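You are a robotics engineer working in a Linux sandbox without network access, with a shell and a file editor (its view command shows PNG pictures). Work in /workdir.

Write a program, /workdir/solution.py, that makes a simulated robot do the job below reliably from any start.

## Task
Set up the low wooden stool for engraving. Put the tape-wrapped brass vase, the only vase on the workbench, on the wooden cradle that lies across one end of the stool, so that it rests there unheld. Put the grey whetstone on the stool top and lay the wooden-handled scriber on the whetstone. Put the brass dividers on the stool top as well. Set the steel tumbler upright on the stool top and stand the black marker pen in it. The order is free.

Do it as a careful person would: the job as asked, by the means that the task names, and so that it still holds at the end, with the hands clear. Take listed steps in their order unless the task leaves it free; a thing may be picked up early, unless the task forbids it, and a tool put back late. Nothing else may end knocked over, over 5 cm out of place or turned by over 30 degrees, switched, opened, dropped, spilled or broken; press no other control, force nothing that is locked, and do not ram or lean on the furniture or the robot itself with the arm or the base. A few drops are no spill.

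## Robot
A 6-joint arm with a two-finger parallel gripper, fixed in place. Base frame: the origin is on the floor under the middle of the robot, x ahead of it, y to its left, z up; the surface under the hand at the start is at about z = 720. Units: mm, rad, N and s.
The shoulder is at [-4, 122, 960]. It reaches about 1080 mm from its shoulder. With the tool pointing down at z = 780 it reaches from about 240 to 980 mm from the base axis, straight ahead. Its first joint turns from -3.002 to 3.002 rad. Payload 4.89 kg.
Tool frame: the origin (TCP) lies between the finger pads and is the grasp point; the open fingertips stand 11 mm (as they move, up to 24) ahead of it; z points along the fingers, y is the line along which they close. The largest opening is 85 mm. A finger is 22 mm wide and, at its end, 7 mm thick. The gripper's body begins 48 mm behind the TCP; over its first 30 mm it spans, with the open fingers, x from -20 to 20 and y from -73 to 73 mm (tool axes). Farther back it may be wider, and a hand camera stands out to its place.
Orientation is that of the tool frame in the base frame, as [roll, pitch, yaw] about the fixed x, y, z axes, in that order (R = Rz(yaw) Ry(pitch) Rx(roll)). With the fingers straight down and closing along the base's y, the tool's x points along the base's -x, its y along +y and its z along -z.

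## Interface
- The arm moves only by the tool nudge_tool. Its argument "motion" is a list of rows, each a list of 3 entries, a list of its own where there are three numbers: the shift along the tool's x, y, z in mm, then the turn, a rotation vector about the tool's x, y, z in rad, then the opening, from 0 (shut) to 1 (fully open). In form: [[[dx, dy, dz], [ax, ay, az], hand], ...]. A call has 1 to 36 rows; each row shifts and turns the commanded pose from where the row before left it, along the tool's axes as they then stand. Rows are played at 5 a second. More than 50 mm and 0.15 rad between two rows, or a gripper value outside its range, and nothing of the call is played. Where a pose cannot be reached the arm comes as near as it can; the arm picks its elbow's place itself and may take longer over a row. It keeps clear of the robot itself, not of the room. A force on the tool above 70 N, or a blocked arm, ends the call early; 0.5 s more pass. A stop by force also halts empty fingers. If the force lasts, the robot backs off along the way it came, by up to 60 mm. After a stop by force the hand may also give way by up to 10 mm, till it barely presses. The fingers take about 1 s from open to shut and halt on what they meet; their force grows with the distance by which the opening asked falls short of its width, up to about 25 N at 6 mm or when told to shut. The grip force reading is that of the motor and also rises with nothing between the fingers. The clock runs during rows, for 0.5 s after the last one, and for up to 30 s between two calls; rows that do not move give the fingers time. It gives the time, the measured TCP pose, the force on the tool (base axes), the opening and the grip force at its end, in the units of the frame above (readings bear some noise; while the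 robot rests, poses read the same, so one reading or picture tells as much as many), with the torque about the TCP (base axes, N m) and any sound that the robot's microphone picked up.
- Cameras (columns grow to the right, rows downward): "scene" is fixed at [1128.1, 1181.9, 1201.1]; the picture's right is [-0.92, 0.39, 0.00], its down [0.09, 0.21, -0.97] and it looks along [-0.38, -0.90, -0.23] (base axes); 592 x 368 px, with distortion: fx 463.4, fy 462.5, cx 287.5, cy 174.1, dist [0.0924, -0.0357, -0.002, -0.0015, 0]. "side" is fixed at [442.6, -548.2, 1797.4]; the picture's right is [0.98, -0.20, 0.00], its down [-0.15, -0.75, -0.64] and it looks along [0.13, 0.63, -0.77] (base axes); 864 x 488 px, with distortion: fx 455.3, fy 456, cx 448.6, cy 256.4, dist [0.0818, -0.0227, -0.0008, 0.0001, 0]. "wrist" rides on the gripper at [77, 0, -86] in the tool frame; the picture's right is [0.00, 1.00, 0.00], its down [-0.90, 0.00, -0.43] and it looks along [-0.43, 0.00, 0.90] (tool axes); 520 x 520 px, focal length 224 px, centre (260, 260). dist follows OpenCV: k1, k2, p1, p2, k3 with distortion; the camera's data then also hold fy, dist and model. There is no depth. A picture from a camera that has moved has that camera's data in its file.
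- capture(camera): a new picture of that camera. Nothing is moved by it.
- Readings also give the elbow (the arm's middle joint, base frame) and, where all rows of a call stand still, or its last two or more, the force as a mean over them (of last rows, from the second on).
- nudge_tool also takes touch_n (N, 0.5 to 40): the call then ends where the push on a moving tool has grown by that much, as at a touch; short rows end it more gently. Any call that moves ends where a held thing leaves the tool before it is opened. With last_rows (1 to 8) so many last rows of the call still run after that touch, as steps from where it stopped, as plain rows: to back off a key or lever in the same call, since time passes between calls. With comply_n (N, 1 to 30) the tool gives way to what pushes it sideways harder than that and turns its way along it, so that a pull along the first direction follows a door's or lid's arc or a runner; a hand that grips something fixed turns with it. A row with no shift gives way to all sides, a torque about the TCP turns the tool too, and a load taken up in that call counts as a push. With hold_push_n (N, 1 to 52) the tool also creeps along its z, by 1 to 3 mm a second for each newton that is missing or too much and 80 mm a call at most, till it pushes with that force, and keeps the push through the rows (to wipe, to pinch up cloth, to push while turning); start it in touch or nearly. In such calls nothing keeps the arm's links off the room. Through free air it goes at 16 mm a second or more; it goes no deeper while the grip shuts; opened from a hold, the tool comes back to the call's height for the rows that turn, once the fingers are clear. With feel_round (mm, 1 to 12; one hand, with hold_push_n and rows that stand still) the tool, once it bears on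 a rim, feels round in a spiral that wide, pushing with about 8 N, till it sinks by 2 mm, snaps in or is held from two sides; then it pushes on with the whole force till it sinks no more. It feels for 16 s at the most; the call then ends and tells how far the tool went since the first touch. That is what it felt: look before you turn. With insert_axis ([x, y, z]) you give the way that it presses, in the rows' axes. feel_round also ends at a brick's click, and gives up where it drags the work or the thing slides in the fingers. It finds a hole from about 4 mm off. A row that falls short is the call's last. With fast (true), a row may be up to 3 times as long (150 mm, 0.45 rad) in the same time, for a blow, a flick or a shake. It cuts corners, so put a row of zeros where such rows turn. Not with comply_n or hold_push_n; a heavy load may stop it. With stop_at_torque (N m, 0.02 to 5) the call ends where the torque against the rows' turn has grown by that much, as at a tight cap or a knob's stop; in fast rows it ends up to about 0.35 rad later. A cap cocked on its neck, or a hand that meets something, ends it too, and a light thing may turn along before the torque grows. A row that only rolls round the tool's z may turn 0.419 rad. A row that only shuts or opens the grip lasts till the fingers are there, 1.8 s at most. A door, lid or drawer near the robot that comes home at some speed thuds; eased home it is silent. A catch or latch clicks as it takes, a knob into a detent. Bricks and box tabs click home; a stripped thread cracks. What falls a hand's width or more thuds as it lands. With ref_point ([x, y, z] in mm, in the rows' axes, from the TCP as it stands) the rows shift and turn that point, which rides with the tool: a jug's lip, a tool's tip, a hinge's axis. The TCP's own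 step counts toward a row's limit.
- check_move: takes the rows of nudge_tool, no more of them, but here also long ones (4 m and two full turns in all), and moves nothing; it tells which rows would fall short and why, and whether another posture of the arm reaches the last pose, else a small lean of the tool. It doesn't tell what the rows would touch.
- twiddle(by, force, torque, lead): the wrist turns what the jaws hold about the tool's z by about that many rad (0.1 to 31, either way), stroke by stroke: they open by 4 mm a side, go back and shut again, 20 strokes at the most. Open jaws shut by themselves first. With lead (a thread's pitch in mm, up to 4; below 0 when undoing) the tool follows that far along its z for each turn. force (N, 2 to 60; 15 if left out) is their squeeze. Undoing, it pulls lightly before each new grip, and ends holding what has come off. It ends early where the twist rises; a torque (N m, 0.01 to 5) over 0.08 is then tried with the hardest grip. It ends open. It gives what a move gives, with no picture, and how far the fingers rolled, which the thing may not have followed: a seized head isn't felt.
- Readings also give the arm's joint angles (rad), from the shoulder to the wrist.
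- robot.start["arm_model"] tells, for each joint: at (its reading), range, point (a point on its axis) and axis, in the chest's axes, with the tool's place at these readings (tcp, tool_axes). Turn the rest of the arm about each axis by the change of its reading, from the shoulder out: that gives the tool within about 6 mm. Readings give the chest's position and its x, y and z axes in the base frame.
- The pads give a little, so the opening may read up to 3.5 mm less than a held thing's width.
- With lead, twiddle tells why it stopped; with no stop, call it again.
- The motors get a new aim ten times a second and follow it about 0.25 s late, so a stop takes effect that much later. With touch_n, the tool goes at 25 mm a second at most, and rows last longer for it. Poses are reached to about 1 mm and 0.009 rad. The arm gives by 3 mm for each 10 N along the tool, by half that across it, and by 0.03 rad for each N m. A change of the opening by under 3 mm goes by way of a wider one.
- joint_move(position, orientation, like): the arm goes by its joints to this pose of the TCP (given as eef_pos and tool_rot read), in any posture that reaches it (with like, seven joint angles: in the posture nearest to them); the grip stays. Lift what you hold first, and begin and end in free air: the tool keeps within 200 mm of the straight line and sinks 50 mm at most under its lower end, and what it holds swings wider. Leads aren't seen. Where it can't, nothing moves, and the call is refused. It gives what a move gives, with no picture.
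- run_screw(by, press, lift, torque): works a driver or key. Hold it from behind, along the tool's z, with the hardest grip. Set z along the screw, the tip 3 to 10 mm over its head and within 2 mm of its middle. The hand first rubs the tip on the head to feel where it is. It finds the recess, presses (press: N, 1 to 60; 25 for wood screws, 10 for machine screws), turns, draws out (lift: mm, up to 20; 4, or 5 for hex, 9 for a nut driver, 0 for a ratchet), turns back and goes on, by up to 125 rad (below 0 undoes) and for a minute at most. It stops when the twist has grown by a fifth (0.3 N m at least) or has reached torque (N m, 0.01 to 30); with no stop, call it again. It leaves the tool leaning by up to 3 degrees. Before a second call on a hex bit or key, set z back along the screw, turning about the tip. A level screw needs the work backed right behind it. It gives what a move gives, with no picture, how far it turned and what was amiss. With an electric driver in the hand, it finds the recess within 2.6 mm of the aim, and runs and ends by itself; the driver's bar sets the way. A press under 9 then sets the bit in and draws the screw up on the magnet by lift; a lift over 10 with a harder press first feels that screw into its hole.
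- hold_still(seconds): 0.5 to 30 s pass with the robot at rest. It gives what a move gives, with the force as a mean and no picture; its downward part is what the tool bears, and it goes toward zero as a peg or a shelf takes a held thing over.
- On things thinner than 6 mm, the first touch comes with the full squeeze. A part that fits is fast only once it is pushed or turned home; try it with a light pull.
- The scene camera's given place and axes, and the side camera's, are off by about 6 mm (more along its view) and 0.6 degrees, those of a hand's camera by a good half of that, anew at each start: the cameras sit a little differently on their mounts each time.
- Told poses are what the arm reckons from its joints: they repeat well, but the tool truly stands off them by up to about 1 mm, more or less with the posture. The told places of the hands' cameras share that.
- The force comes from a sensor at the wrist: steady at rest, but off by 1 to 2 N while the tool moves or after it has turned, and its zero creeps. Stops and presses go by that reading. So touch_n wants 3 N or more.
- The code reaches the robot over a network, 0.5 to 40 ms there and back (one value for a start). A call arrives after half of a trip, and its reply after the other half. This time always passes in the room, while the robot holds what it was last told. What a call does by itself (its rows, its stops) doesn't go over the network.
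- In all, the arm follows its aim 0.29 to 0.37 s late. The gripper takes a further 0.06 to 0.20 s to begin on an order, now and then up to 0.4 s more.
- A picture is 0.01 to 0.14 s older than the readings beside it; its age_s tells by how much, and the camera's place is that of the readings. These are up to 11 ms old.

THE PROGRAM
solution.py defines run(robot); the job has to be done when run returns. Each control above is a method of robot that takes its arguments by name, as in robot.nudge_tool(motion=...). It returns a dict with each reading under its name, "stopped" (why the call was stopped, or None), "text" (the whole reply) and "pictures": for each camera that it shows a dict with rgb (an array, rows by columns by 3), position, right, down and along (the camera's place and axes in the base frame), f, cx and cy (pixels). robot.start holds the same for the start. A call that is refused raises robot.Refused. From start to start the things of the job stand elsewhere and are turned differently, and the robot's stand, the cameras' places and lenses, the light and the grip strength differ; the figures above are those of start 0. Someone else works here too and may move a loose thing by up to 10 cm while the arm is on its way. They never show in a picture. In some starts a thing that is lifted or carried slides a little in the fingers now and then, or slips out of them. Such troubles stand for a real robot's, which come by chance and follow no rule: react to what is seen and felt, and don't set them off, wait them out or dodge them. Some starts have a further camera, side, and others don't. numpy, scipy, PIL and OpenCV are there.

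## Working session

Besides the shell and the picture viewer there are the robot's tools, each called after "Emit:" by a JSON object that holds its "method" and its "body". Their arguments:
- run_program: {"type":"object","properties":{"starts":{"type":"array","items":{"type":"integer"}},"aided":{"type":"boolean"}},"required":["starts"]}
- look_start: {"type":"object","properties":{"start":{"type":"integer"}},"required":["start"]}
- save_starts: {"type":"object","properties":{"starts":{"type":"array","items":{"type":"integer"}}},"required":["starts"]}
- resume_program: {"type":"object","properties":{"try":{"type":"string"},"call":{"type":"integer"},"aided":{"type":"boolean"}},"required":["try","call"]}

Start 0 reads:
t: 0.0
eef_pos: [360.4, 308.7, 1259.2]
tool_rot: [-3.142, 0.0, 3.142]
wrist_force: [0.0, 0.0, 0.0]
moment: [0.0, 0.0, 0.0]
width: 85.2
grip_force: 0.0
joint angles: [0.483, -0.15, 0.0, 1.407, 1.257, 1.571, 0.483]
elbow: [0.1, -23.0, 1380.1]
chest position: [0.1, -0.2, 960.0]
chest axes: [[1.0, 0.0, 0.0], [0.0, 1.0, 0.0], [0.0, 0.0, 1.0]]
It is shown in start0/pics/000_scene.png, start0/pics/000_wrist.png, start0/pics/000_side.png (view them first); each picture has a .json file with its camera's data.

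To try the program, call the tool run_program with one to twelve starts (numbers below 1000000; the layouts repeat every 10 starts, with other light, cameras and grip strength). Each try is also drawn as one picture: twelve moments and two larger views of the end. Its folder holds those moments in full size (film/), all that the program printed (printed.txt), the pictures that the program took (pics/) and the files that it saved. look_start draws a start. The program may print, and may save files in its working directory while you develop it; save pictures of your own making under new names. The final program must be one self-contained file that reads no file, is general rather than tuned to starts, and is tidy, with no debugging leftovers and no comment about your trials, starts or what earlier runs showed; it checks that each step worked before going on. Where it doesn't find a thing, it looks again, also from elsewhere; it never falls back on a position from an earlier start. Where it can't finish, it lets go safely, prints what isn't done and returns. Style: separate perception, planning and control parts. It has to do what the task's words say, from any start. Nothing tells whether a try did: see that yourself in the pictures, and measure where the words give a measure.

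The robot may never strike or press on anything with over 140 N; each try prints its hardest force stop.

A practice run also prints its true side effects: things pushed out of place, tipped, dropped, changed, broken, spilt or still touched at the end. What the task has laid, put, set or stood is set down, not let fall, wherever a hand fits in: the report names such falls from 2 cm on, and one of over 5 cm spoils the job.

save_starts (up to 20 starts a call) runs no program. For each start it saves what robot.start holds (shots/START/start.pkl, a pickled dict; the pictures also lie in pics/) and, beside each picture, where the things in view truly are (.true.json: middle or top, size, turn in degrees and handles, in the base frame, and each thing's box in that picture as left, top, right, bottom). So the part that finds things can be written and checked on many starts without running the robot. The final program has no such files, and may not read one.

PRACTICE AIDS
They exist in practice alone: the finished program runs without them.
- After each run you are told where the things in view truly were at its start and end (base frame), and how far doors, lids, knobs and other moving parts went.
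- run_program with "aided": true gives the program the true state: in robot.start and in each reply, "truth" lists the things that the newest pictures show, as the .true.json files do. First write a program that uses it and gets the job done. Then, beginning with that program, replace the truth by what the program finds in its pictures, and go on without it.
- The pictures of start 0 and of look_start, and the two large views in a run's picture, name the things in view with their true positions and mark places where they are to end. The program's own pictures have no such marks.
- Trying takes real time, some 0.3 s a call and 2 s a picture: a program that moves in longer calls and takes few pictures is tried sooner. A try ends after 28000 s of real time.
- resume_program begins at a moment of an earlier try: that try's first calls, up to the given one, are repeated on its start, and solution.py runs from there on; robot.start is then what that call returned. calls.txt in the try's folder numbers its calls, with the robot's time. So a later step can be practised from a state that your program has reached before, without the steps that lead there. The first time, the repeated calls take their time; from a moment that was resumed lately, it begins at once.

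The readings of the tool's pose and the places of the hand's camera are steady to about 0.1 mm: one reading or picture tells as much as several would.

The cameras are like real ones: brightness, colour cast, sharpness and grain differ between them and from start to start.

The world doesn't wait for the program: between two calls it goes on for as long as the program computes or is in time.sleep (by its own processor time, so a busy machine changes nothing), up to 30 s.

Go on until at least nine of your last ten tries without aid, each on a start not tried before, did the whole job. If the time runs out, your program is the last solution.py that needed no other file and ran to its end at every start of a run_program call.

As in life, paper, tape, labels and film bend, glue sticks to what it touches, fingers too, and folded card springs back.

```bash
cd /workdir; ls -laR . | head -50; cat start0/pics/*.json; nproc; free -g; python3 -V; pip list 2>/dev/null
```

```text
.:
total 16
drwxr-xr-x  4 agent agent 4096 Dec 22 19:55 .
drwxr-xr-x 22 root  root  4096 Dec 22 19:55 ..
drwxr-xr-x  2 agent agent 4096 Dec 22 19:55 pics
drwxr-xr-x  3 agent agent 4096 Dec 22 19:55 start0

./pics:
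total 8
drwxr-xr-x 2 agent agent 4096 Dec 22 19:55 .
drwxr-xr-x 4 agent agent 4096 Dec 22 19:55 ..

./start0:
total 12
drwxr-xr-x 3 agent agent 4096 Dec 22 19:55 .
drwxr-xr-x 4 agent agent 4096 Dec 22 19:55 ..
drwxr-xr-x 2 agent agent 4096 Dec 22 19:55 pics

./start0/pics:
total 1280
drwxr-xr-x 2 agent agent   4096 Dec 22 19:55 .
drwxr-xr-x 3 agent agent   4096 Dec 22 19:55 ..
-rw-r--r-- 1 agent agent    277 Jan  1  1970 000_scene.json
-rw-r--r-- 1 agent agent 288156 Jan  1  1970 000_scene.png
-rw-r--r-- 1 agent agent    274 Jan  1  1970 000_side.json
-rw-r--r-- 1 agent agent 650722 Jan  1  1970 000_side.png
-rw-r--r-- 1 agent agent    194 Jan  1  1970 000_wrist.json
-rw-r--r-- 1 agent agent 345567 Jan  1  1970 000_wrist.png
{"position": [1128.1, 1181.9, 1201.1], "right": [-0.9201, 0.3918, 0.0], "down": [0.0885, 0.2078, -0.9742], "along": [-0.3816, -0.8963, -0.2259], "f": 463.4, "cx": 287.5, "cy": 174.1, "fy": 462.5, "dist": [0.0924, -0.0357, -0.002, -0.0015, 0], "model": "radial", "age_s": 0.085}{"position": [442.6, -548.2, 1797.4], "right": [0.9805, -0.1966, 0.0], "down": [-0.151, -0.7529, -0.6406], "along": [0.126, 0.6281, -0.7679], "f": 455.3, "cx": 448.6, "cy": 256.4, "fy": 456.0, "dist": [0.0818, -0.0227, -0.0008, 0.0001, 0], "model": "radial", "age_s": 0.063}{"position": [283.0, 309.3, 1345.7], "right": [0.0012, 1.0, -0.001], "down": [0.9027, -0.0007, 0.4303], "along": [0.4303, -0.0014, -0.9027], "f": 224.3, "cx": 260.0, "cy": 260.0, "age_s": 0.047}2
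               total        used        free      shared  buff/cache   available
Mem:               3           0           3           0           0           3
Swap:              0           0           0
Python 3.13.15
```

View /workdir/start0/pics/000_scene.png

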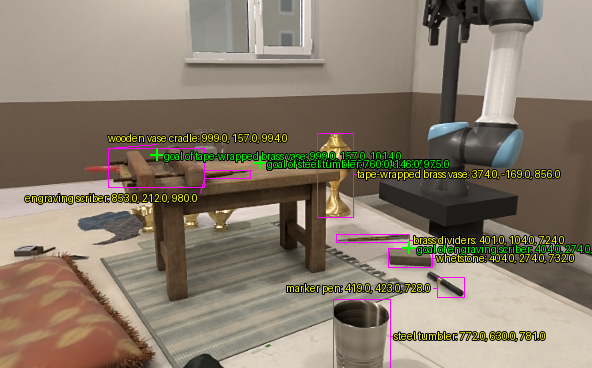

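View /workdir/start0/pics/000_wrist.png

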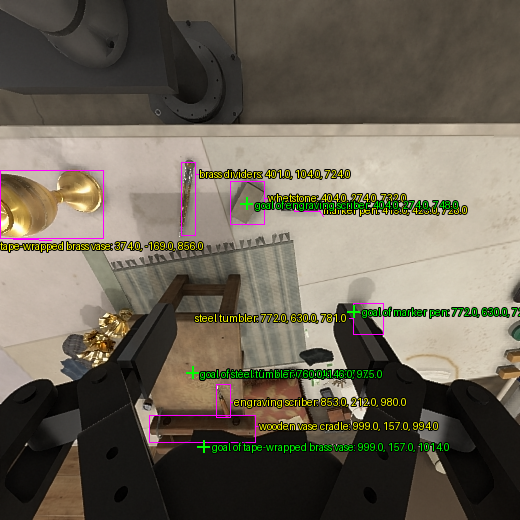

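View /workdir/start0/pics/000_side.png

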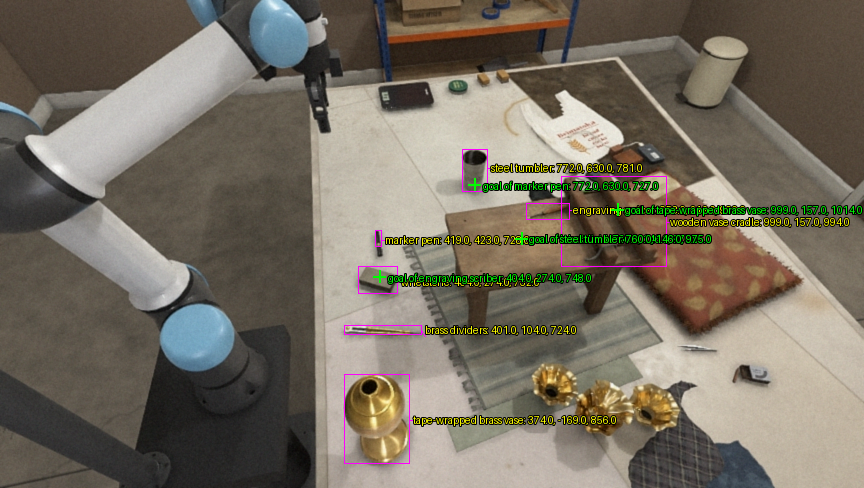

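Emit:
{"method": "save_starts", "body": {"starts": [0,1,2,3,4,5,6,7,8,9,10,11,12,13,14,15,16,17,18,19]}}

```text
shots/0: start.pkl, pics/000_scene.true.json, pics/000_wrist.true.json, pics/000_side.true.json
shots/1: start.pkl, pics/000_scene.true.json, pics/000_wrist.true.json, pics/000_side.true.json
shots/2: start.pkl, pics/000_scene.true.json, pics/000_wrist.true.json, pics/000_side.true.json
shots/3: start.pkl, pics/000_scene.true.json, pics/000_wrist.true.json, pics/000_side.true.json
shots/4: start.pkl, pics/000_scene.true.json, pics/000_wrist.true.json, pics/000_side.true.json
start 5: the simulator could not run this start; take another
shots/6: start.pkl, pics/000_scene.true.json, pics/000_wrist.true.json, pics/000_side.true.json
shots/7: start.pkl, pics/000_scene.true.json, pics/000_wrist.true.json, pics/000_side.true.json
shots/8: start.pkl, pics/000_scene.true.json, pics/000_wrist.true.json, pics/000_side.true.json
shots/9: start.pkl, pics/000_scene.true.json, pics/000_wrist.true.json, pics/000_side.true.json
shots/10: start.pkl, pics/000_scene.true.json, pics/000_wrist.true.json, pics/000_side.true.json
shots/11: start.pkl, pics/000_scene.true.json, pics/000_wrist.true.json, pics/000_side.true.json
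shots/12: start.pkl, pics/000_scene.true.json, pics/000_wrist.true.json, pics/000_side.true.json
shots/13: start.pkl, pics/000_scene.true.json, pics/000_wrist.true.json, pics/000_side.true.json
shots/14: start.pkl, pics/000_scene.true.json, pics/000_wrist.true.json, pics/000_side.true.json
shots/15: start.pkl, pics/000_scene.true.json, pics/000_wrist.true.json, pics/000_side.true.json
shots/16: start.pkl, pics/000_scene.true.json, pics/000_wrist.true.json, pics/000_side.true.json
shots/17: start.pkl, pics/000_scene.true.json, pics/000_wrist.true.json, pics/000_side.true.json
shots/18: start.pkl, pics/000_scene.true.json, pics/000_wrist.true.json, pics/000_side.true.json
shots/19: start.pkl, pics/000_scene.true.json, pics/000_wrist.true.json, pics/000_side.true.json
```

```bash
cd /workdir; mkdir -p dev tmp; cat > dev/summ.py <<'E'
import json,glob,pickle,sys
for s in range(20):
    try: d=pickle.load(open(f'shots/{s}/start.pkl','rb'))
    except: continue
    print('==',s,d['eef_pos'],d['tool_rot'],d['chest position'],list(d['pictures']), [d['pictures'][c]['position'].round().tolist() for c in d['pictures']],[d['pictures'][c]['rgb'].shape[:2] for c in d['pictures']], d['pictures']['wrist']['f'])
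    T={}
    for f in glob.glob(f'shots/{s}/pics/*.true.json'):
        for t in json.load(open(f))['things']: T[t['name']]=t
    for n in sorted(T):
        t=T[n]; print('   ',n[:16].ljust(16),t.get('centre',t.get('top')),t['size'],t['yaw'],t.get('tilt'),t.get('foot_top_z'))
E
python3 dev/summ.py; python3 -c "
import sys,os
import numpy; p=os.path.dirname(os.path.dirname(numpy.__file__)); print(os.listdir(p))"
```

```text
== 0 [360.4, 308.7, 1259.2] [-3.142, 0.0, 3.142] [0.1, -0.2, 960.0] ['scene', 'wrist', 'side'] [[1128.0, 1182.0, 1201.0], [283.0, 309.0, 1346.0], [443.0, -548.0, 1797.0]] [(368, 592), (520, 520), (488, 864)] 224.3
    brass dividers   [401.0, 104.0, 724.0] [217.0, 23.0, 8.0] -16.0 0 [720.0, 728.0]
    engraving scribe [853.0, 212.0, 980.0] [124.0, 13.0, 13.0] -170.0 2 [972.0, 988.0]
    marker pen       [419.0, 423.0, 728.0] [15.0, 15.0, 94.0] -180.0 89 [717.0, 738.0]
    steel tumbler    [772.0, 630.0, 781.0] [83.0, 81.0, 122.0] -57.0 0 [720.0, 842.0]
    stool top        [760.0, 146.0, 975.0] [210.0, 280.0] 90.0 None None
    tape-wrapped bra [374.0, -169.0, 856.0] [119.0, 119.0, 273.0] -136.0 0 [720.0, 993.0]
    whetstone        [404.0, 274.0, 732.0] [52.0, 98.0, 25.0] 59.0 0 [720.0, 745.0]
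    wooden vase crad [999.0, 157.0, 994.0] [275.0, 169.0, 38.0] 90.0 0 [975.0, 1013.0]
== 1 [173.2, 347.6, 1309.1] [-3.14, 0.0, -3.142] [-0.0, 0.1, 960.0] ['scene', 'wrist', 'side'] [[848.0, 1427.0, 1306.0], [97.0, 348.0, 1396.0], [1118.0, 22.0, 1829.0]] [(368, 592), (520, 520), (488, 864)] 224.3
    brass dividers   [276.0, 237.0, 724.0] [217.0, 23.0, 8.0] 3.0 0 [720.0, 728.0]
    engraving scribe [803.0, 262.0, 980.0] [124.0, 13.0, 13.0] -170.0 2 [972.0, 988.0]
    marker pen       [369.0, 473.0, 728.0] [15.0, 15.0, 94.0] -180.0 89 [717.0, 738.0]
    steel tumbler    [543.0, 864.0, 781.0] [83.0, 81.0, 122.0] -93.0 0 [720.0, 842.0]
    stool top        [710.0, 196.0, 975.0] [210.0, 280.0] 90.0 None None
    tape-wrapped bra [417.0, 120.0, 856.0] [119.0, 119.0, 273.0] -22.0 0 [720.0, 993.0]
    whetstone        [402.0, 364.0, 732.0] [52.0, 98.0, 25.0] -94.0 0 [720.0, 745.0]
    wooden vase crad [949.0, 207.0, 994.0] [275.0, 169.0, 38.0] 90.0 0 [975.0, 1013.0]
== 2 [431.2, 105.8, 1259.2] [-3.142, 0.0, 3.142] [-0.1, -0.1, 959.9] ['scene', 'wrist', 'side'] [[-245.0, 1304.0, 1344.0], [355.0, 105.0, 1346.0], [1077.0, -64.0, 1606.0]] [(368, 592), (520, 520), (488, 864)] 224.3
    brass dividers   [413.0, 232.0, 726.0] [217.0, 23.0, 8.0] 100.0 1 [720.0, 731.0]
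    engraving scribe [666.0, 541.0, 980.0] [124.0, 13.0, 13.0] -125.0 2 [972.0, 988.0]
    marker pen       [209.0, 383.0, 728.0] [15.0, 15.0, 94.0] -135.0 89 [717.0, 738.0]
    steel tumbler    [80.0, 709.0, 781.0] [83.0, 81.0, 122.0] 118.0 0 [720.0, 842.0]
    stool top        [646.0, 428.0, 975.0] [210.0, 280.0] 135.0 None None
    tape-wrapped bra [377.0, 13.0, 856.0] [119.0, 119.0, 273.0] 61.0 0 [720.0, 993.0]
    whetstone        [110.0, 445.0, 732.0] [52.0, 98.0, 25.0] 95.0 0 [720.0, 745.0]
    wooden vase crad [807.0, 606.0, 994.0] [275.0, 169.0, 38.0] 135.0 0 [975.0, 1013.0]
== 3 [183.5, 341.7, 1314.5] [3.141, 0.002, -3.141] [-0.1, 0.0, 960.0] ['scene', 'wrist', 'side'] [[1272.0, 1371.0, 1390.0], [108.0, 343.0, 1399.0], [247.0, 962.0, 1714.0]] [(368, 592), (520, 520), (488, 864)] 224.3
    brass dividers   [237.0, 221.0, 724.0] [217.0, 23.0, 8.0] -78.0 0 [720.0, 728.0]
    engraving scribe [803.0, 262.0, 980.0] [124.0, 13.0, 13.0] -170.0 2 [972.0, 988.0]
    marker pen       [369.0, 473.0, 728.0] [15.0, 15.0, 94.0] -180.0 89 [717.0, 738.0]
    steel tumbler    [664.0, 624.0, 781.0] [83.0, 81.0, 122.0] -161.0 0 [720.0, 842.0]
    stool top        [710.0, 196.0, 975.0] [210.0, 280.0] 90.0 None None
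    tape-wrapped bra [346.0, -24.0, 856.0] [119.0, 119.0, 273.0] -97.0 0 [720.0, 993.0]
    whetstone        [264.0, 512.0, 732.0] [52.0, 98.0, 25.0] -140.0 0 [720.0, 745.0]
    wooden vase crad [949.0, 207.0, 994.0] [275.0, 169.0, 38.0] 90.0 0 [975.0, 1013.0]
== 4 [343.6, 180.4, 1287.2] [3.141, 0.002, -3.14] [-0.0, -0.0, 959.9] ['scene', 'wrist', 'side'] [[558.0, 1162.0, 1333.0], [267.0, 180.0, 1374.0], [840.0, -560.0, 1663.0]] [(368, 592), (520, 520), (488, 864)] 224.3
    brass dividers   [366.0, 127.0, 724.0] [217.0, 23.0, 8.0] -18.0 0 [720.0, 728.0]
    engraving scribe [853.0, 262.0, 980.0] [124.0, 13.0, 13.0] -170.0 2 [972.0, 988.0]
    marker pen       [419.0, 473.0, 728.0] [15.0, 15.0, 94.0] -180.0 89 [717.0, 738.0]
    steel tumbler    [705.0, 586.0, 781.0] [83.0, 81.0, 122.0] -157.0 0 [720.0, 842.0]
    stool top        [760.0, 196.0, 975.0] [210.0, 280.0] 90.0 None None
    tape-wrapped bra [459.0, -156.0, 856.0] [119.0, 119.0, 273.0] 114.0 0 [720.0, 993.0]
    whetstone        [340.0, 458.0, 732.0] [52.0, 98.0, 25.0] 103.0 0 [720.0, 745.0]
    wooden vase crad [999.0, 208.0, 994.0] [275.0, 169.0, 38.0] 90.0 0 [975.0, 1013.0]
== 6 [380.2, -79.2, 1289.5] [-3.141, 0.002, 3.141] [-0.0, 0.1, 960.1] ['scene', 'wrist', 'side'] [[1071.0, 876.0, 1363.0], [303.0, -80.0, 1376.0], [27.0, 875.0, 1894.0]] [(368, 592), (520, 520), (488, 864)] 224.3
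    brass dividers   [416.0, -349.0, 724.0] [217.0, 23.0, 8.0] -76.0 0 [720.0, 728.0]
    engraving scribe [853.0, -88.0, 980.0] [124.0, 13.0, 13.0] -170.0 2 [972.0, 988.0]
    marker pen       [419.0, 123.0, 728.0] [15.0, 15.0, 94.0] -180.0 89 [717.0, 738.0]
    steel tumbler    [674.0, 450.0, 781.0] [83.0, 81.0, 122.0] 94.0 0 [720.0, 842.0]
    stool top        [760.0, -154.0, 975.0] [210.0, 280.0] 90.0 None None
    tape-wrapped bra [438.0, -137.0, 856.0] [119.0, 119.0, 273.0] 174.0 0 [720.0, 993.0]
    whetstone        [442.0, -5.0, 732.0] [52.0, 98.0, 25.0] -41.0 0 [720.0, 745.0]
    wooden vase crad [999.0, -142.0, 994.0] [275.0, 169.0, 38.0] 90.0 0 [975.0, 1013.0]
== 7 [443.8, 76.7, 1259.7] [-3.14, 0.004, -3.141] [0.1, -0.0, 960.0] ['scene', 'wrist', 'side'] [[-267.0, 827.0, 1415.0], [366.0, 77.0, 1346.0], [383.0, 1096.0, 1707.0]] [(368, 592), (520, 520), (488, 864)] 224.3
    brass dividers   [289.0, 210.0, 724.0] [217.0, 23.0, 8.0] -171.0 0 [720.0, 728.0]
    engraving scribe [803.0, 262.0, 980.0] [124.0, 13.0, 13.0] -170.0 2 [972.0, 988.0]
    marker pen       [369.0, 473.0, 728.0] [15.0, 15.0, 94.0] -180.0 89 [717.0, 738.0]
    steel tumbler    [615.0, 662.0, 781.0] [83.0, 81.0, 122.0] -149.0 0 [720.0, 842.0]
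    stool top        [710.0, 196.0, 975.0] [210.0, 280.0] 90.0 None None
    tape-wrapped bra [315.0, 84.0, 856.0] [119.0, 119.0, 273.0] 90.0 0 [720.0, 993.0]
    whetstone        [337.0, 325.0, 732.0] [52.0, 98.0, 25.0] 65.0 0 [720.0, 745.0]
    wooden vase crad [949.0, 207.0, 994.0] [275.0, 169.0, 38.0] 90.0 0 [975.0, 1013.0]
== 8 [344.9, 325.6, 1259.1] [-3.141, 0.001, -3.14] [0.1, -0.2, 960.2] ['scene', 'wrist', 'side'] [[786.0, 1261.0, 1367.0], [268.0, 325.0, 1346.0], [13.0, 586.0, 1783.0]] [(368, 592), (520, 520), (488, 864)] 224.3
    brass dividers   [269.0, 222.0, 724.0] [217.0, 23.0, 8.0] 115.0 0 [720.0, 728.0]
    engraving scribe [853.0, 312.0, 980.0] [124.0, 13.0, 13.0] -170.0 2 [972.0, 988.0]
    marker pen       [419.0, 523.0, 728.0] [15.0, 15.0, 94.0] -180.0 89 [717.0, 738.0]
    steel tumbler    [455.0, 687.0, 781.0] [83.0, 81.0, 122.0] 38.0 0 [720.0, 842.0]
    stool top        [760.0, 246.0, 975.0] [210.0, 280.0] 90.0 None None
    tape-wrapped bra [452.0, 11.0, 856.0] [119.0, 119.0, 273.0] 45.0 0 [720.0, 993.0]
    whetstone        [380.0, 261.0, 732.0] [52.0, 98.0, 25.0] -166.0 0 [720.0, 745.0]
    wooden vase crad [999.0, 258.0, 994.0] [275.0, 169.0, 38.0] 90.0 0 [975.0, 1013.0]
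== 9 [98.5, 375.4, 1259.7] [3.14, -0.002, 3.14] [0.1, -0.1, 960.3] ['scene', 'wrist', 'side'] [[295.0, 1313.0, 1447.0], [22.0, 377.0, 1346.0], [1309.0, 242.0, 1841.0]] [(368, 592), (520, 520), (488, 864)] 224.3
    brass dividers   [233.0, 391.0, 724.0] [217.0, 23.0, 8.0] -67.0 0 [720.0, 728.0]
    engraving scribe [803.0, 262.0, 980.0] [124.0, 13.0, 13.0] -170.0 2 [972.0, 988.0]
    marker pen       [369.0, 473.0, 728.0] [15.0, 15.0, 94.0] -180.0 89 [717.0, 738.0]
    steel tumbler    [437.0, 792.0, 781.0] [83.0, 81.0, 122.0] -123.0 0 [720.0, 842.0]
    stool top        [710.0, 196.0, 975.0] [210.0, 280.0] 90.0 None None
    tape-wrapped bra [344.0, -118.0, 856.0] [119.0, 119.0, 273.0] 64.0 0 [720.0, 993.0]
    whetstone        [269.0, 232.0, 732.0] [52.0, 98.0, 25.0] 97.0 0 [720.0, 745.0]
    wooden vase crad [949.0, 208.0, 994.0] [275.0, 169.0, 38.0] 90.0 0 [975.0, 1013.0]
== 10 [362.2, 139.4, 1319.1] [-3.141, 0.0, 3.141] [-0.0, -0.1, 959.9] ['scene', 'wrist', 'side'] [[758.0, 1580.0, 1526.0], [285.0, 139.0, 1406.0], [1221.0, -156.0, 1875.0]] [(368, 592), (520, 520), (488, 864)] 224.3
    brass dividers   [401.0, 105.0, 724.0] [217.0, 23.0, 8.0] -16.0 0 [720.0, 728.0]
    engraving scribe [853.0, 212.0, 980.0] [124.0, 13.0, 13.0] -170.0 2 [972.0, 988.0]
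    marker pen       [419.0, 423.0, 728.0] [15.0, 15.0, 94.0] -180.0 89 [717.0, 738.0]
    steel tumbler    [772.0, 630.0, 781.0] [83.0, 81.0, 122.0] -57.0 0 [720.0, 842.0]
    stool top        [760.0, 146.0, 975.0] [210.0, 280.0] 90.0 None None
    tape-wrapped bra [374.0, -169.0, 856.0] [119.0, 119.0, 273.0] -136.0 0 [720.0, 993.0]
    whetstone        [404.0, 274.0, 732.0] [52.0, 98.0, 25.0] 59.0 0 [720.0, 745.0]
    wooden vase crad [999.0, 158.0, 994.0] [275.0, 169.0, 38.0] 90.0 0 [975.0, 1013.0]
== 11 [244.2, 301.6, 1313.0] [-3.141, 0.0, -3.141] [-0.1, 0.0, 960.0] ['scene', 'wrist', 'side'] [[124.0, 1291.0, 1426.0], [167.0, 302.0, 1399.0], [76.0, 775.0, 1869.0]] [(368, 592), (520, 520), (488, 864)] 224.3
    brass dividers   [276.0, 237.0, 724.0] [217.0, 23.0, 8.0] 3.0 0 [720.0, 728.0]
    engraving scribe [803.0, 262.0, 980.0] [124.0, 13.0, 13.0] -170.0 2 [972.0, 988.0]
    marker pen       [369.0, 473.0, 728.0] [15.0, 15.0, 94.0] -180.0 89 [717.0, 738.0]
    steel tumbler    [543.0, 864.0, 781.0] [83.0, 81.0, 122.0] -92.0 0 [720.0, 842.0]
    stool top        [710.0, 196.0, 975.0] [210.0, 280.0] 90.0 None None
    tape-wrapped bra [417.0, 120.0, 856.0] [119.0, 119.0, 273.0] -22.0 0 [720.0, 993.0]
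    whetstone        [402.0, 364.0, 732.0] [52.0, 98.0, 25.0] -93.0 0 [720.0, 745.0]
    wooden vase crad [949.0, 208.0, 994.0] [275.0, 169.0, 38.0] 90.0 0 [975.0, 1013.0]
== 12 [383.8, 57.4, 1332.3] [-3.142, 0.002, -3.14] [0.0, -0.1, 960.0] ['scene', 'wrist', 'side'] [[22.0, 1414.0, 1420.0], [307.0, 58.0, 1419.0], [-357.0, 926.0, 2194.0]] [(368, 592), (520, 520), (488, 864)] 224.3
    brass dividers   [413.0, 232.0, 726.0] [217.0, 23.0, 8.0] 100.0 1 [720.0, 731.0]
    engraving scribe [666.0, 541.0, 980.0] [124.0, 13.0, 13.0] -125.0 2 [972.0, 988.0]
    marker pen       [209.0, 383.0, 728.0] [15.0, 15.0, 94.0] -135.0 89 [717.0, 738.0]
    steel tumbler    [80.0, 709.0, 781.0] [83.0, 81.0, 122.0] 118.0 0 [720.0, 842.0]
    stool top        [646.0, 428.0, 975.0] [210.0, 280.0] 135.0 None None
    tape-wrapped bra [377.0, 13.0, 856.0] [119.0, 119.0, 273.0] 61.0 0 [720.0, 993.0]
    whetstone        [110.0, 445.0, 732.0] [52.0, 98.0, 25.0] 95.0 0 [720.0, 745.0]
    wooden vase crad [807.0, 606.0, 994.0] [275.0, 169.0, 38.0] 135.0 0 [975.0, 1013.0]
== 13 [478.6, 45.9, 1259.4] [-3.141, 0.0, 3.141] [-0.1, 0.1, 959.9] ['scene', 'wrist', 'side'] [[202.0, 1195.0, 1281.0], [401.0, 46.0, 1346.0], [134.0, 991.0, 2102.0]] [(368, 592), (520, 520), (488, 864)] 224.3
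    brass dividers   [237.0, 221.0, 724.0] [217.0, 23.0, 8.0] -78.0 0 [720.0, 728.0]
    engraving scribe [803.0, 262.0, 980.0] [124.0, 13.0, 13.0] -170.0 2 [972.0, 988.0]
    marker pen       [369.0, 473.0, 728.0] [15.0, 15.0, 94.0] -180.0 89 [717.0, 738.0]
    steel tumbler    [664.0, 624.0, 781.0] [83.0, 81.0, 122.0] -161.0 0 [720.0, 842.0]
    stool top        [710.0, 196.0, 975.0] [210.0, 280.0] 90.0 None None
    tape-wrapped bra [346.0, -24.0, 856.0] [119.0, 119.0, 273.0] -97.0 0 [720.0, 993.0]
    whetstone        [264.0, 512.0, 732.0] [52.0, 98.0, 25.0] -140.0 0 [720.0, 745.0]
    wooden vase crad [949.0, 207.0, 994.0] [275.0, 169.0, 38.0] 90.0 0 [975.0, 1013.0]
== 14 [368.0, -123.5, 1360.4] [-3.142, 0.0, -3.142] [0.2, -0.0, 960.0] ['scene', 'wrist', 'side'] [[852.0, 1152.0, 1289.0], [291.0, -124.0, 1447.0], [928.0, 809.0, 1789.0]] [(368, 592), (520, 520), (488, 864)] 224.3
    brass dividers   [366.0, 127.0, 724.0] [217.0, 23.0, 8.0] -18.0 0 [720.0, 728.0]
    engraving scribe [853.0, 262.0, 980.0] [124.0, 13.0, 13.0] -170.0 2 [972.0, 988.0]
    marker pen       [419.0, 473.0, 728.0] [15.0, 15.0, 94.0] -180.0 89 [717.0, 738.0]
    steel tumbler    [705.0, 586.0, 781.0] [83.0, 81.0, 122.0] -157.0 0 [720.0, 842.0]
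    stool top        [760.0, 196.0, 975.0] [210.0, 280.0] 90.0 None None
    tape-wrapped bra [459.0, -156.0, 856.0] [119.0, 119.0, 273.0] 114.0 0 [720.0, 993.0]
    whetstone        [340.0, 458.0, 732.0] [52.0, 98.0, 25.0] 103.0 0 [720.0, 745.0]
    wooden vase crad [999.0, 208.0, 994.0] [275.0, 169.0, 38.0] 90.0 0 [975.0, 1013.0]
== 15 [129.3, 365.9, 1348.2] [-3.141, 0.0, 3.141] [0.0, 0.1, 960.0] ['scene', 'wrist', 'side'] [[1616.0, 1052.0, 1571.0], [54.0, 366.0, 1435.0], [606.0, -437.0, 1660.0]] [(368, 592), (520, 520), (488, 864)] 224.3
    brass dividers   [394.0, 281.0, 724.0] [217.0, 23.0, 8.0] 87.0 0 [720.0, 728.0]
    engraving scribe [803.0, 262.0, 980.0] [124.0, 13.0, 13.0] -170.0 2 [972.0, 988.0]
    marker pen       [369.0, 473.0, 728.0] [15.0, 15.0, 94.0] 180.0 89 [717.0, 738.0]
    steel tumbler    [596.0, 648.0, 781.0] [83.0, 81.0, 122.0] 0.0 0 [720.0, 842.0]
    stool top        [710.0, 196.0, 975.0] [210.0, 280.0] 90.0 None None
    tape-wrapped bra [270.0, 268.0, 856.0] [119.0, 119.0, 273.0] 148.0 0 [720.0, 993.0]
    whetstone        [384.0, 594.0, 732.0] [52.0, 98.0, 25.0] -95.0 0 [720.0, 745.0]
    wooden vase crad [949.0, 207.0, 994.0] [275.0, 169.0, 38.0] 90.0 0 [975.0, 1013.0]
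== 16 [431.1, -48.9, 1259.5] [-3.14, 0.002, -3.14] [0.2, 0.1, 959.9] ['scene', 'wrist', 'side'] [[165.0, 879.0, 1297.0], [353.0, -49.0, 1346.0], [746.0, -601.0, 1810.0]] [(368, 592), (520, 520), (488, 864)] 224.3
    brass dividers   [416.0, -349.0, 724.0] [217.0, 23.0, 8.0] -76.0 0 [720.0, 728.0]
    engraving scribe [853.0, -88.0, 980.0] [124.0, 13.0, 13.0] -170.0 2 [972.0, 988.0]
    marker pen       [419.0, 123.0, 728.0] [15.0, 15.0, 94.0] -180.0 89 [717.0, 738.0]
    steel tumbler    [674.0, 450.0, 781.0] [83.0, 81.0, 122.0] 94.0 0 [720.0, 842.0]
    stool top        [760.0, -154.0, 975.0] [210.0, 280.0] 90.0 None None
    tape-wrapped bra [438.0, -137.0, 856.0] [119.0, 119.0, 273.0] 174.0 0 [720.0, 993.0]
    whetstone        [442.0, -5.0, 732.0] [52.0, 98.0, 25.0] -41.0 0 [720.0, 745.0]
    wooden vase crad [999.0, -142.0, 994.0] [275.0, 169.0, 38.0] 90.0 0 [975.0, 1013.0]
== 17 [458.3, 123.3, 1259.2] [-3.141, 0.002, -3.14] [-0.2, -0.0, 959.9] ['scene', 'wrist', 'side'] [[-171.0, 1012.0, 1328.0], [380.0, 123.0, 1346.0], [742.0, 999.0, 1800.0]] [(368, 592), (520, 520), (488, 864)] 224.3
    brass dividers   [289.0, 210.0, 724.0] [217.0, 23.0, 8.0] -171.0 0 [720.0, 728.0]
    engraving scribe [803.0, 262.0, 980.0] [124.0, 13.0, 13.0] -170.0 2 [972.0, 988.0]
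    marker pen       [369.0, 473.0, 728.0] [15.0, 15.0, 94.0] -180.0 89 [717.0, 738.0]
    steel tumbler    [615.0, 662.0, 781.0] [83.0, 81.0, 122.0] -149.0 0 [720.0, 842.0]
    stool top        [710.0, 196.0, 975.0] [210.0, 280.0] 90.0 None None
    tape-wrapped bra [315.0, 85.0, 856.0] [119.0, 119.0, 273.0] 89.0 0 [720.0, 993.0]
    whetstone        [337.0, 325.0, 732.0] [52.0, 98.0, 25.0] 65.0 0 [720.0, 745.0]
    wooden vase crad [949.0, 208.0, 994.0] [275.0, 169.0, 38.0] 90.0 0 [975.0, 1013.0]
== 18 [373.4, 105.1, 1339.4] [3.14, 0.002, -3.142] [0.1, -0.0, 959.9] ['scene', 'wrist', 'side'] [[-216.0, 874.0, 1211.0], [297.0, 105.0, 1426.0], [1008.0, -303.0, 1749.0]] [(368, 592), (520, 520), (488, 864)] 224.3
    brass dividers   [269.0, 222.0, 724.0] [217.0, 23.0, 8.0] 115.0 0 [720.0, 728.0]
    engraving scribe [853.0, 312.0, 980.0] [124.0, 13.0, 13.0] -170.0 2 [972.0, 988.0]
    marker pen       [419.0, 523.0, 728.0] [15.0, 15.0, 94.0] -180.0 89 [717.0, 738.0]
    steel tumbler    [455.0, 687.0, 781.0] [83.0, 81.0, 122.0] 38.0 0 [720.0, 842.0]
    stool top        [760.0, 246.0, 975.0] [210.0, 280.0] 90.0 None None
    tape-wrapped bra [452.0, 11.0, 856.0] [119.0, 119.0, 273.0] 45.0 0 [720.0, 993.0]
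    whetstone        [380.0, 261.0, 732.0] [52.0, 98.0, 25.0] -166.0 0 [720.0, 745.0]
    wooden vase crad [999.0, 258.0, 994.0] [275.0, 169.0, 38.0] 90.0 0 [975.0, 1013.0]
== 19 [346.7, 322.5, 1258.8] [-3.141, 0.0, -3.141] [0.2, 0.0, 959.9] ['scene', 'wrist', 'side'] [[676.0, 1389.0, 1291.0], [271.0, 323.0, 1345.0], [1286.0, 351.0, 1861.0]] [(368, 592), (520, 520), (488, 864)] 224.3
    brass dividers   [233.0, 391.0, 724.0] [217.0, 23.0, 8.0] -67.0 0 [720.0, 728.0]
    engraving scribe [803.0, 262.0, 980.0] [124.0, 13.0, 13.0] -170.0 2 [972.0, 988.0]
    marker pen       [369.0, 473.0, 728.0] [15.0, 15.0, 94.0] -180.0 89 [717.0, 738.0]
    steel tumbler    [437.0, 792.0, 781.0] [83.0, 81.0, 122.0] -123.0 0 [720.0, 842.0]
    stool top        [710.0, 196.0, 975.0] [210.0, 280.0] 90.0 None None
    tape-wrapped bra [344.0, -118.0, 856.0] [119.0, 119.0, 273.0] 64.0 0 [720.0, 993.0]
    whetstone        [269.0, 232.0, 732.0] [52.0, 98.0, 25.0] 97.0 0 [720.0, 745.0]
    wooden vase crad [949.0, 208.0, 994.0] [275.0, 169.0, 38.0] 90.0 0 [975.0, 1013.0]
['numpy.libs', 'mujoco', 'glfw', 'absl', 'numpy', 'mujoco.libs', 'pyopengl-3.1.10.dist-info', 'scipy', 'scipy-1.16.1.dist-info', 'pillow-12.3.0.dist-info', 'fsspec-2024.12.0.dist-info', 'fsspec', 'numpy-2.3.5.dist-info', 'importlib_resources', 'absl_py-2.2.2.dist-info', 'etils', 'glfw-2.10.0.dist-info', 'OpenGL', 'zipp', 'mujoco-3.10.0.dist-info', '__pycache__', 'PIL', 'pillow.libs', 'etils-1.12.0.dist-info', 'typing_extensions-4.15.0.dist-info', 'typing_extensions.py', 'importlib_resources-6.4.4.dist-info', 'zipp-3.21.0.dist-info', 'scipy.libs']
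```

```bash
cd /workdir; cat > dev/mont.py <<'E'
import cv2,numpy as np,sys
def mont(ims,cols,w=None):
    if w: ims=[cv2.resize(i,(w,int(i.shape[0]*w/i.shape[1])),interpolation=cv2.INTER_AREA if w<i.shape[1] else cv2.INTER_CUBIC) for i in ims]
    H=max(i.shape[0] for i in ims);W=max(i.shape[1] for i in ims)
    rows=(len(ims)+cols-1)//cols
    o=np.zeros((rows*H,cols*W,3),np.uint8)
    for k,i in enumerate(ims): o[k//cols*H:k//cols*H+i.shape[0],k%cols*W:k%cols*W+i.shape[1]]=i
    return o
if __name__=='__main__':
    out,cols,w=sys.argv[1],int(sys.argv[2]),int(sys.argv[3])
    ims=[]
    for f in sys.argv[4:]:
        i=cv2.imread(f); cv2.putText(i,'/'.join(f.split('/')[-3:]).replace('pics/',''),(4,14),0,0.45,(0,255,255),1); ims.append(i)
    cv2.imwrite(out,mont(ims,cols,w or None))
E
python3 dev/mont.py tmp/a.png 2 0 shots/{0,1,2,3,4,6}/pics/000_side.png
python3 dev/mont.py tmp/b.png 3 0 shots/{0,1,2,3,4,6,7,8,9}/pics/000_scene.png
python3 dev/mont.py tmp/c.png 3 0 shots/{0,1,2,3,4,6,7,8,9}/pics/000_wrist.png
```

```text
(no output)
```

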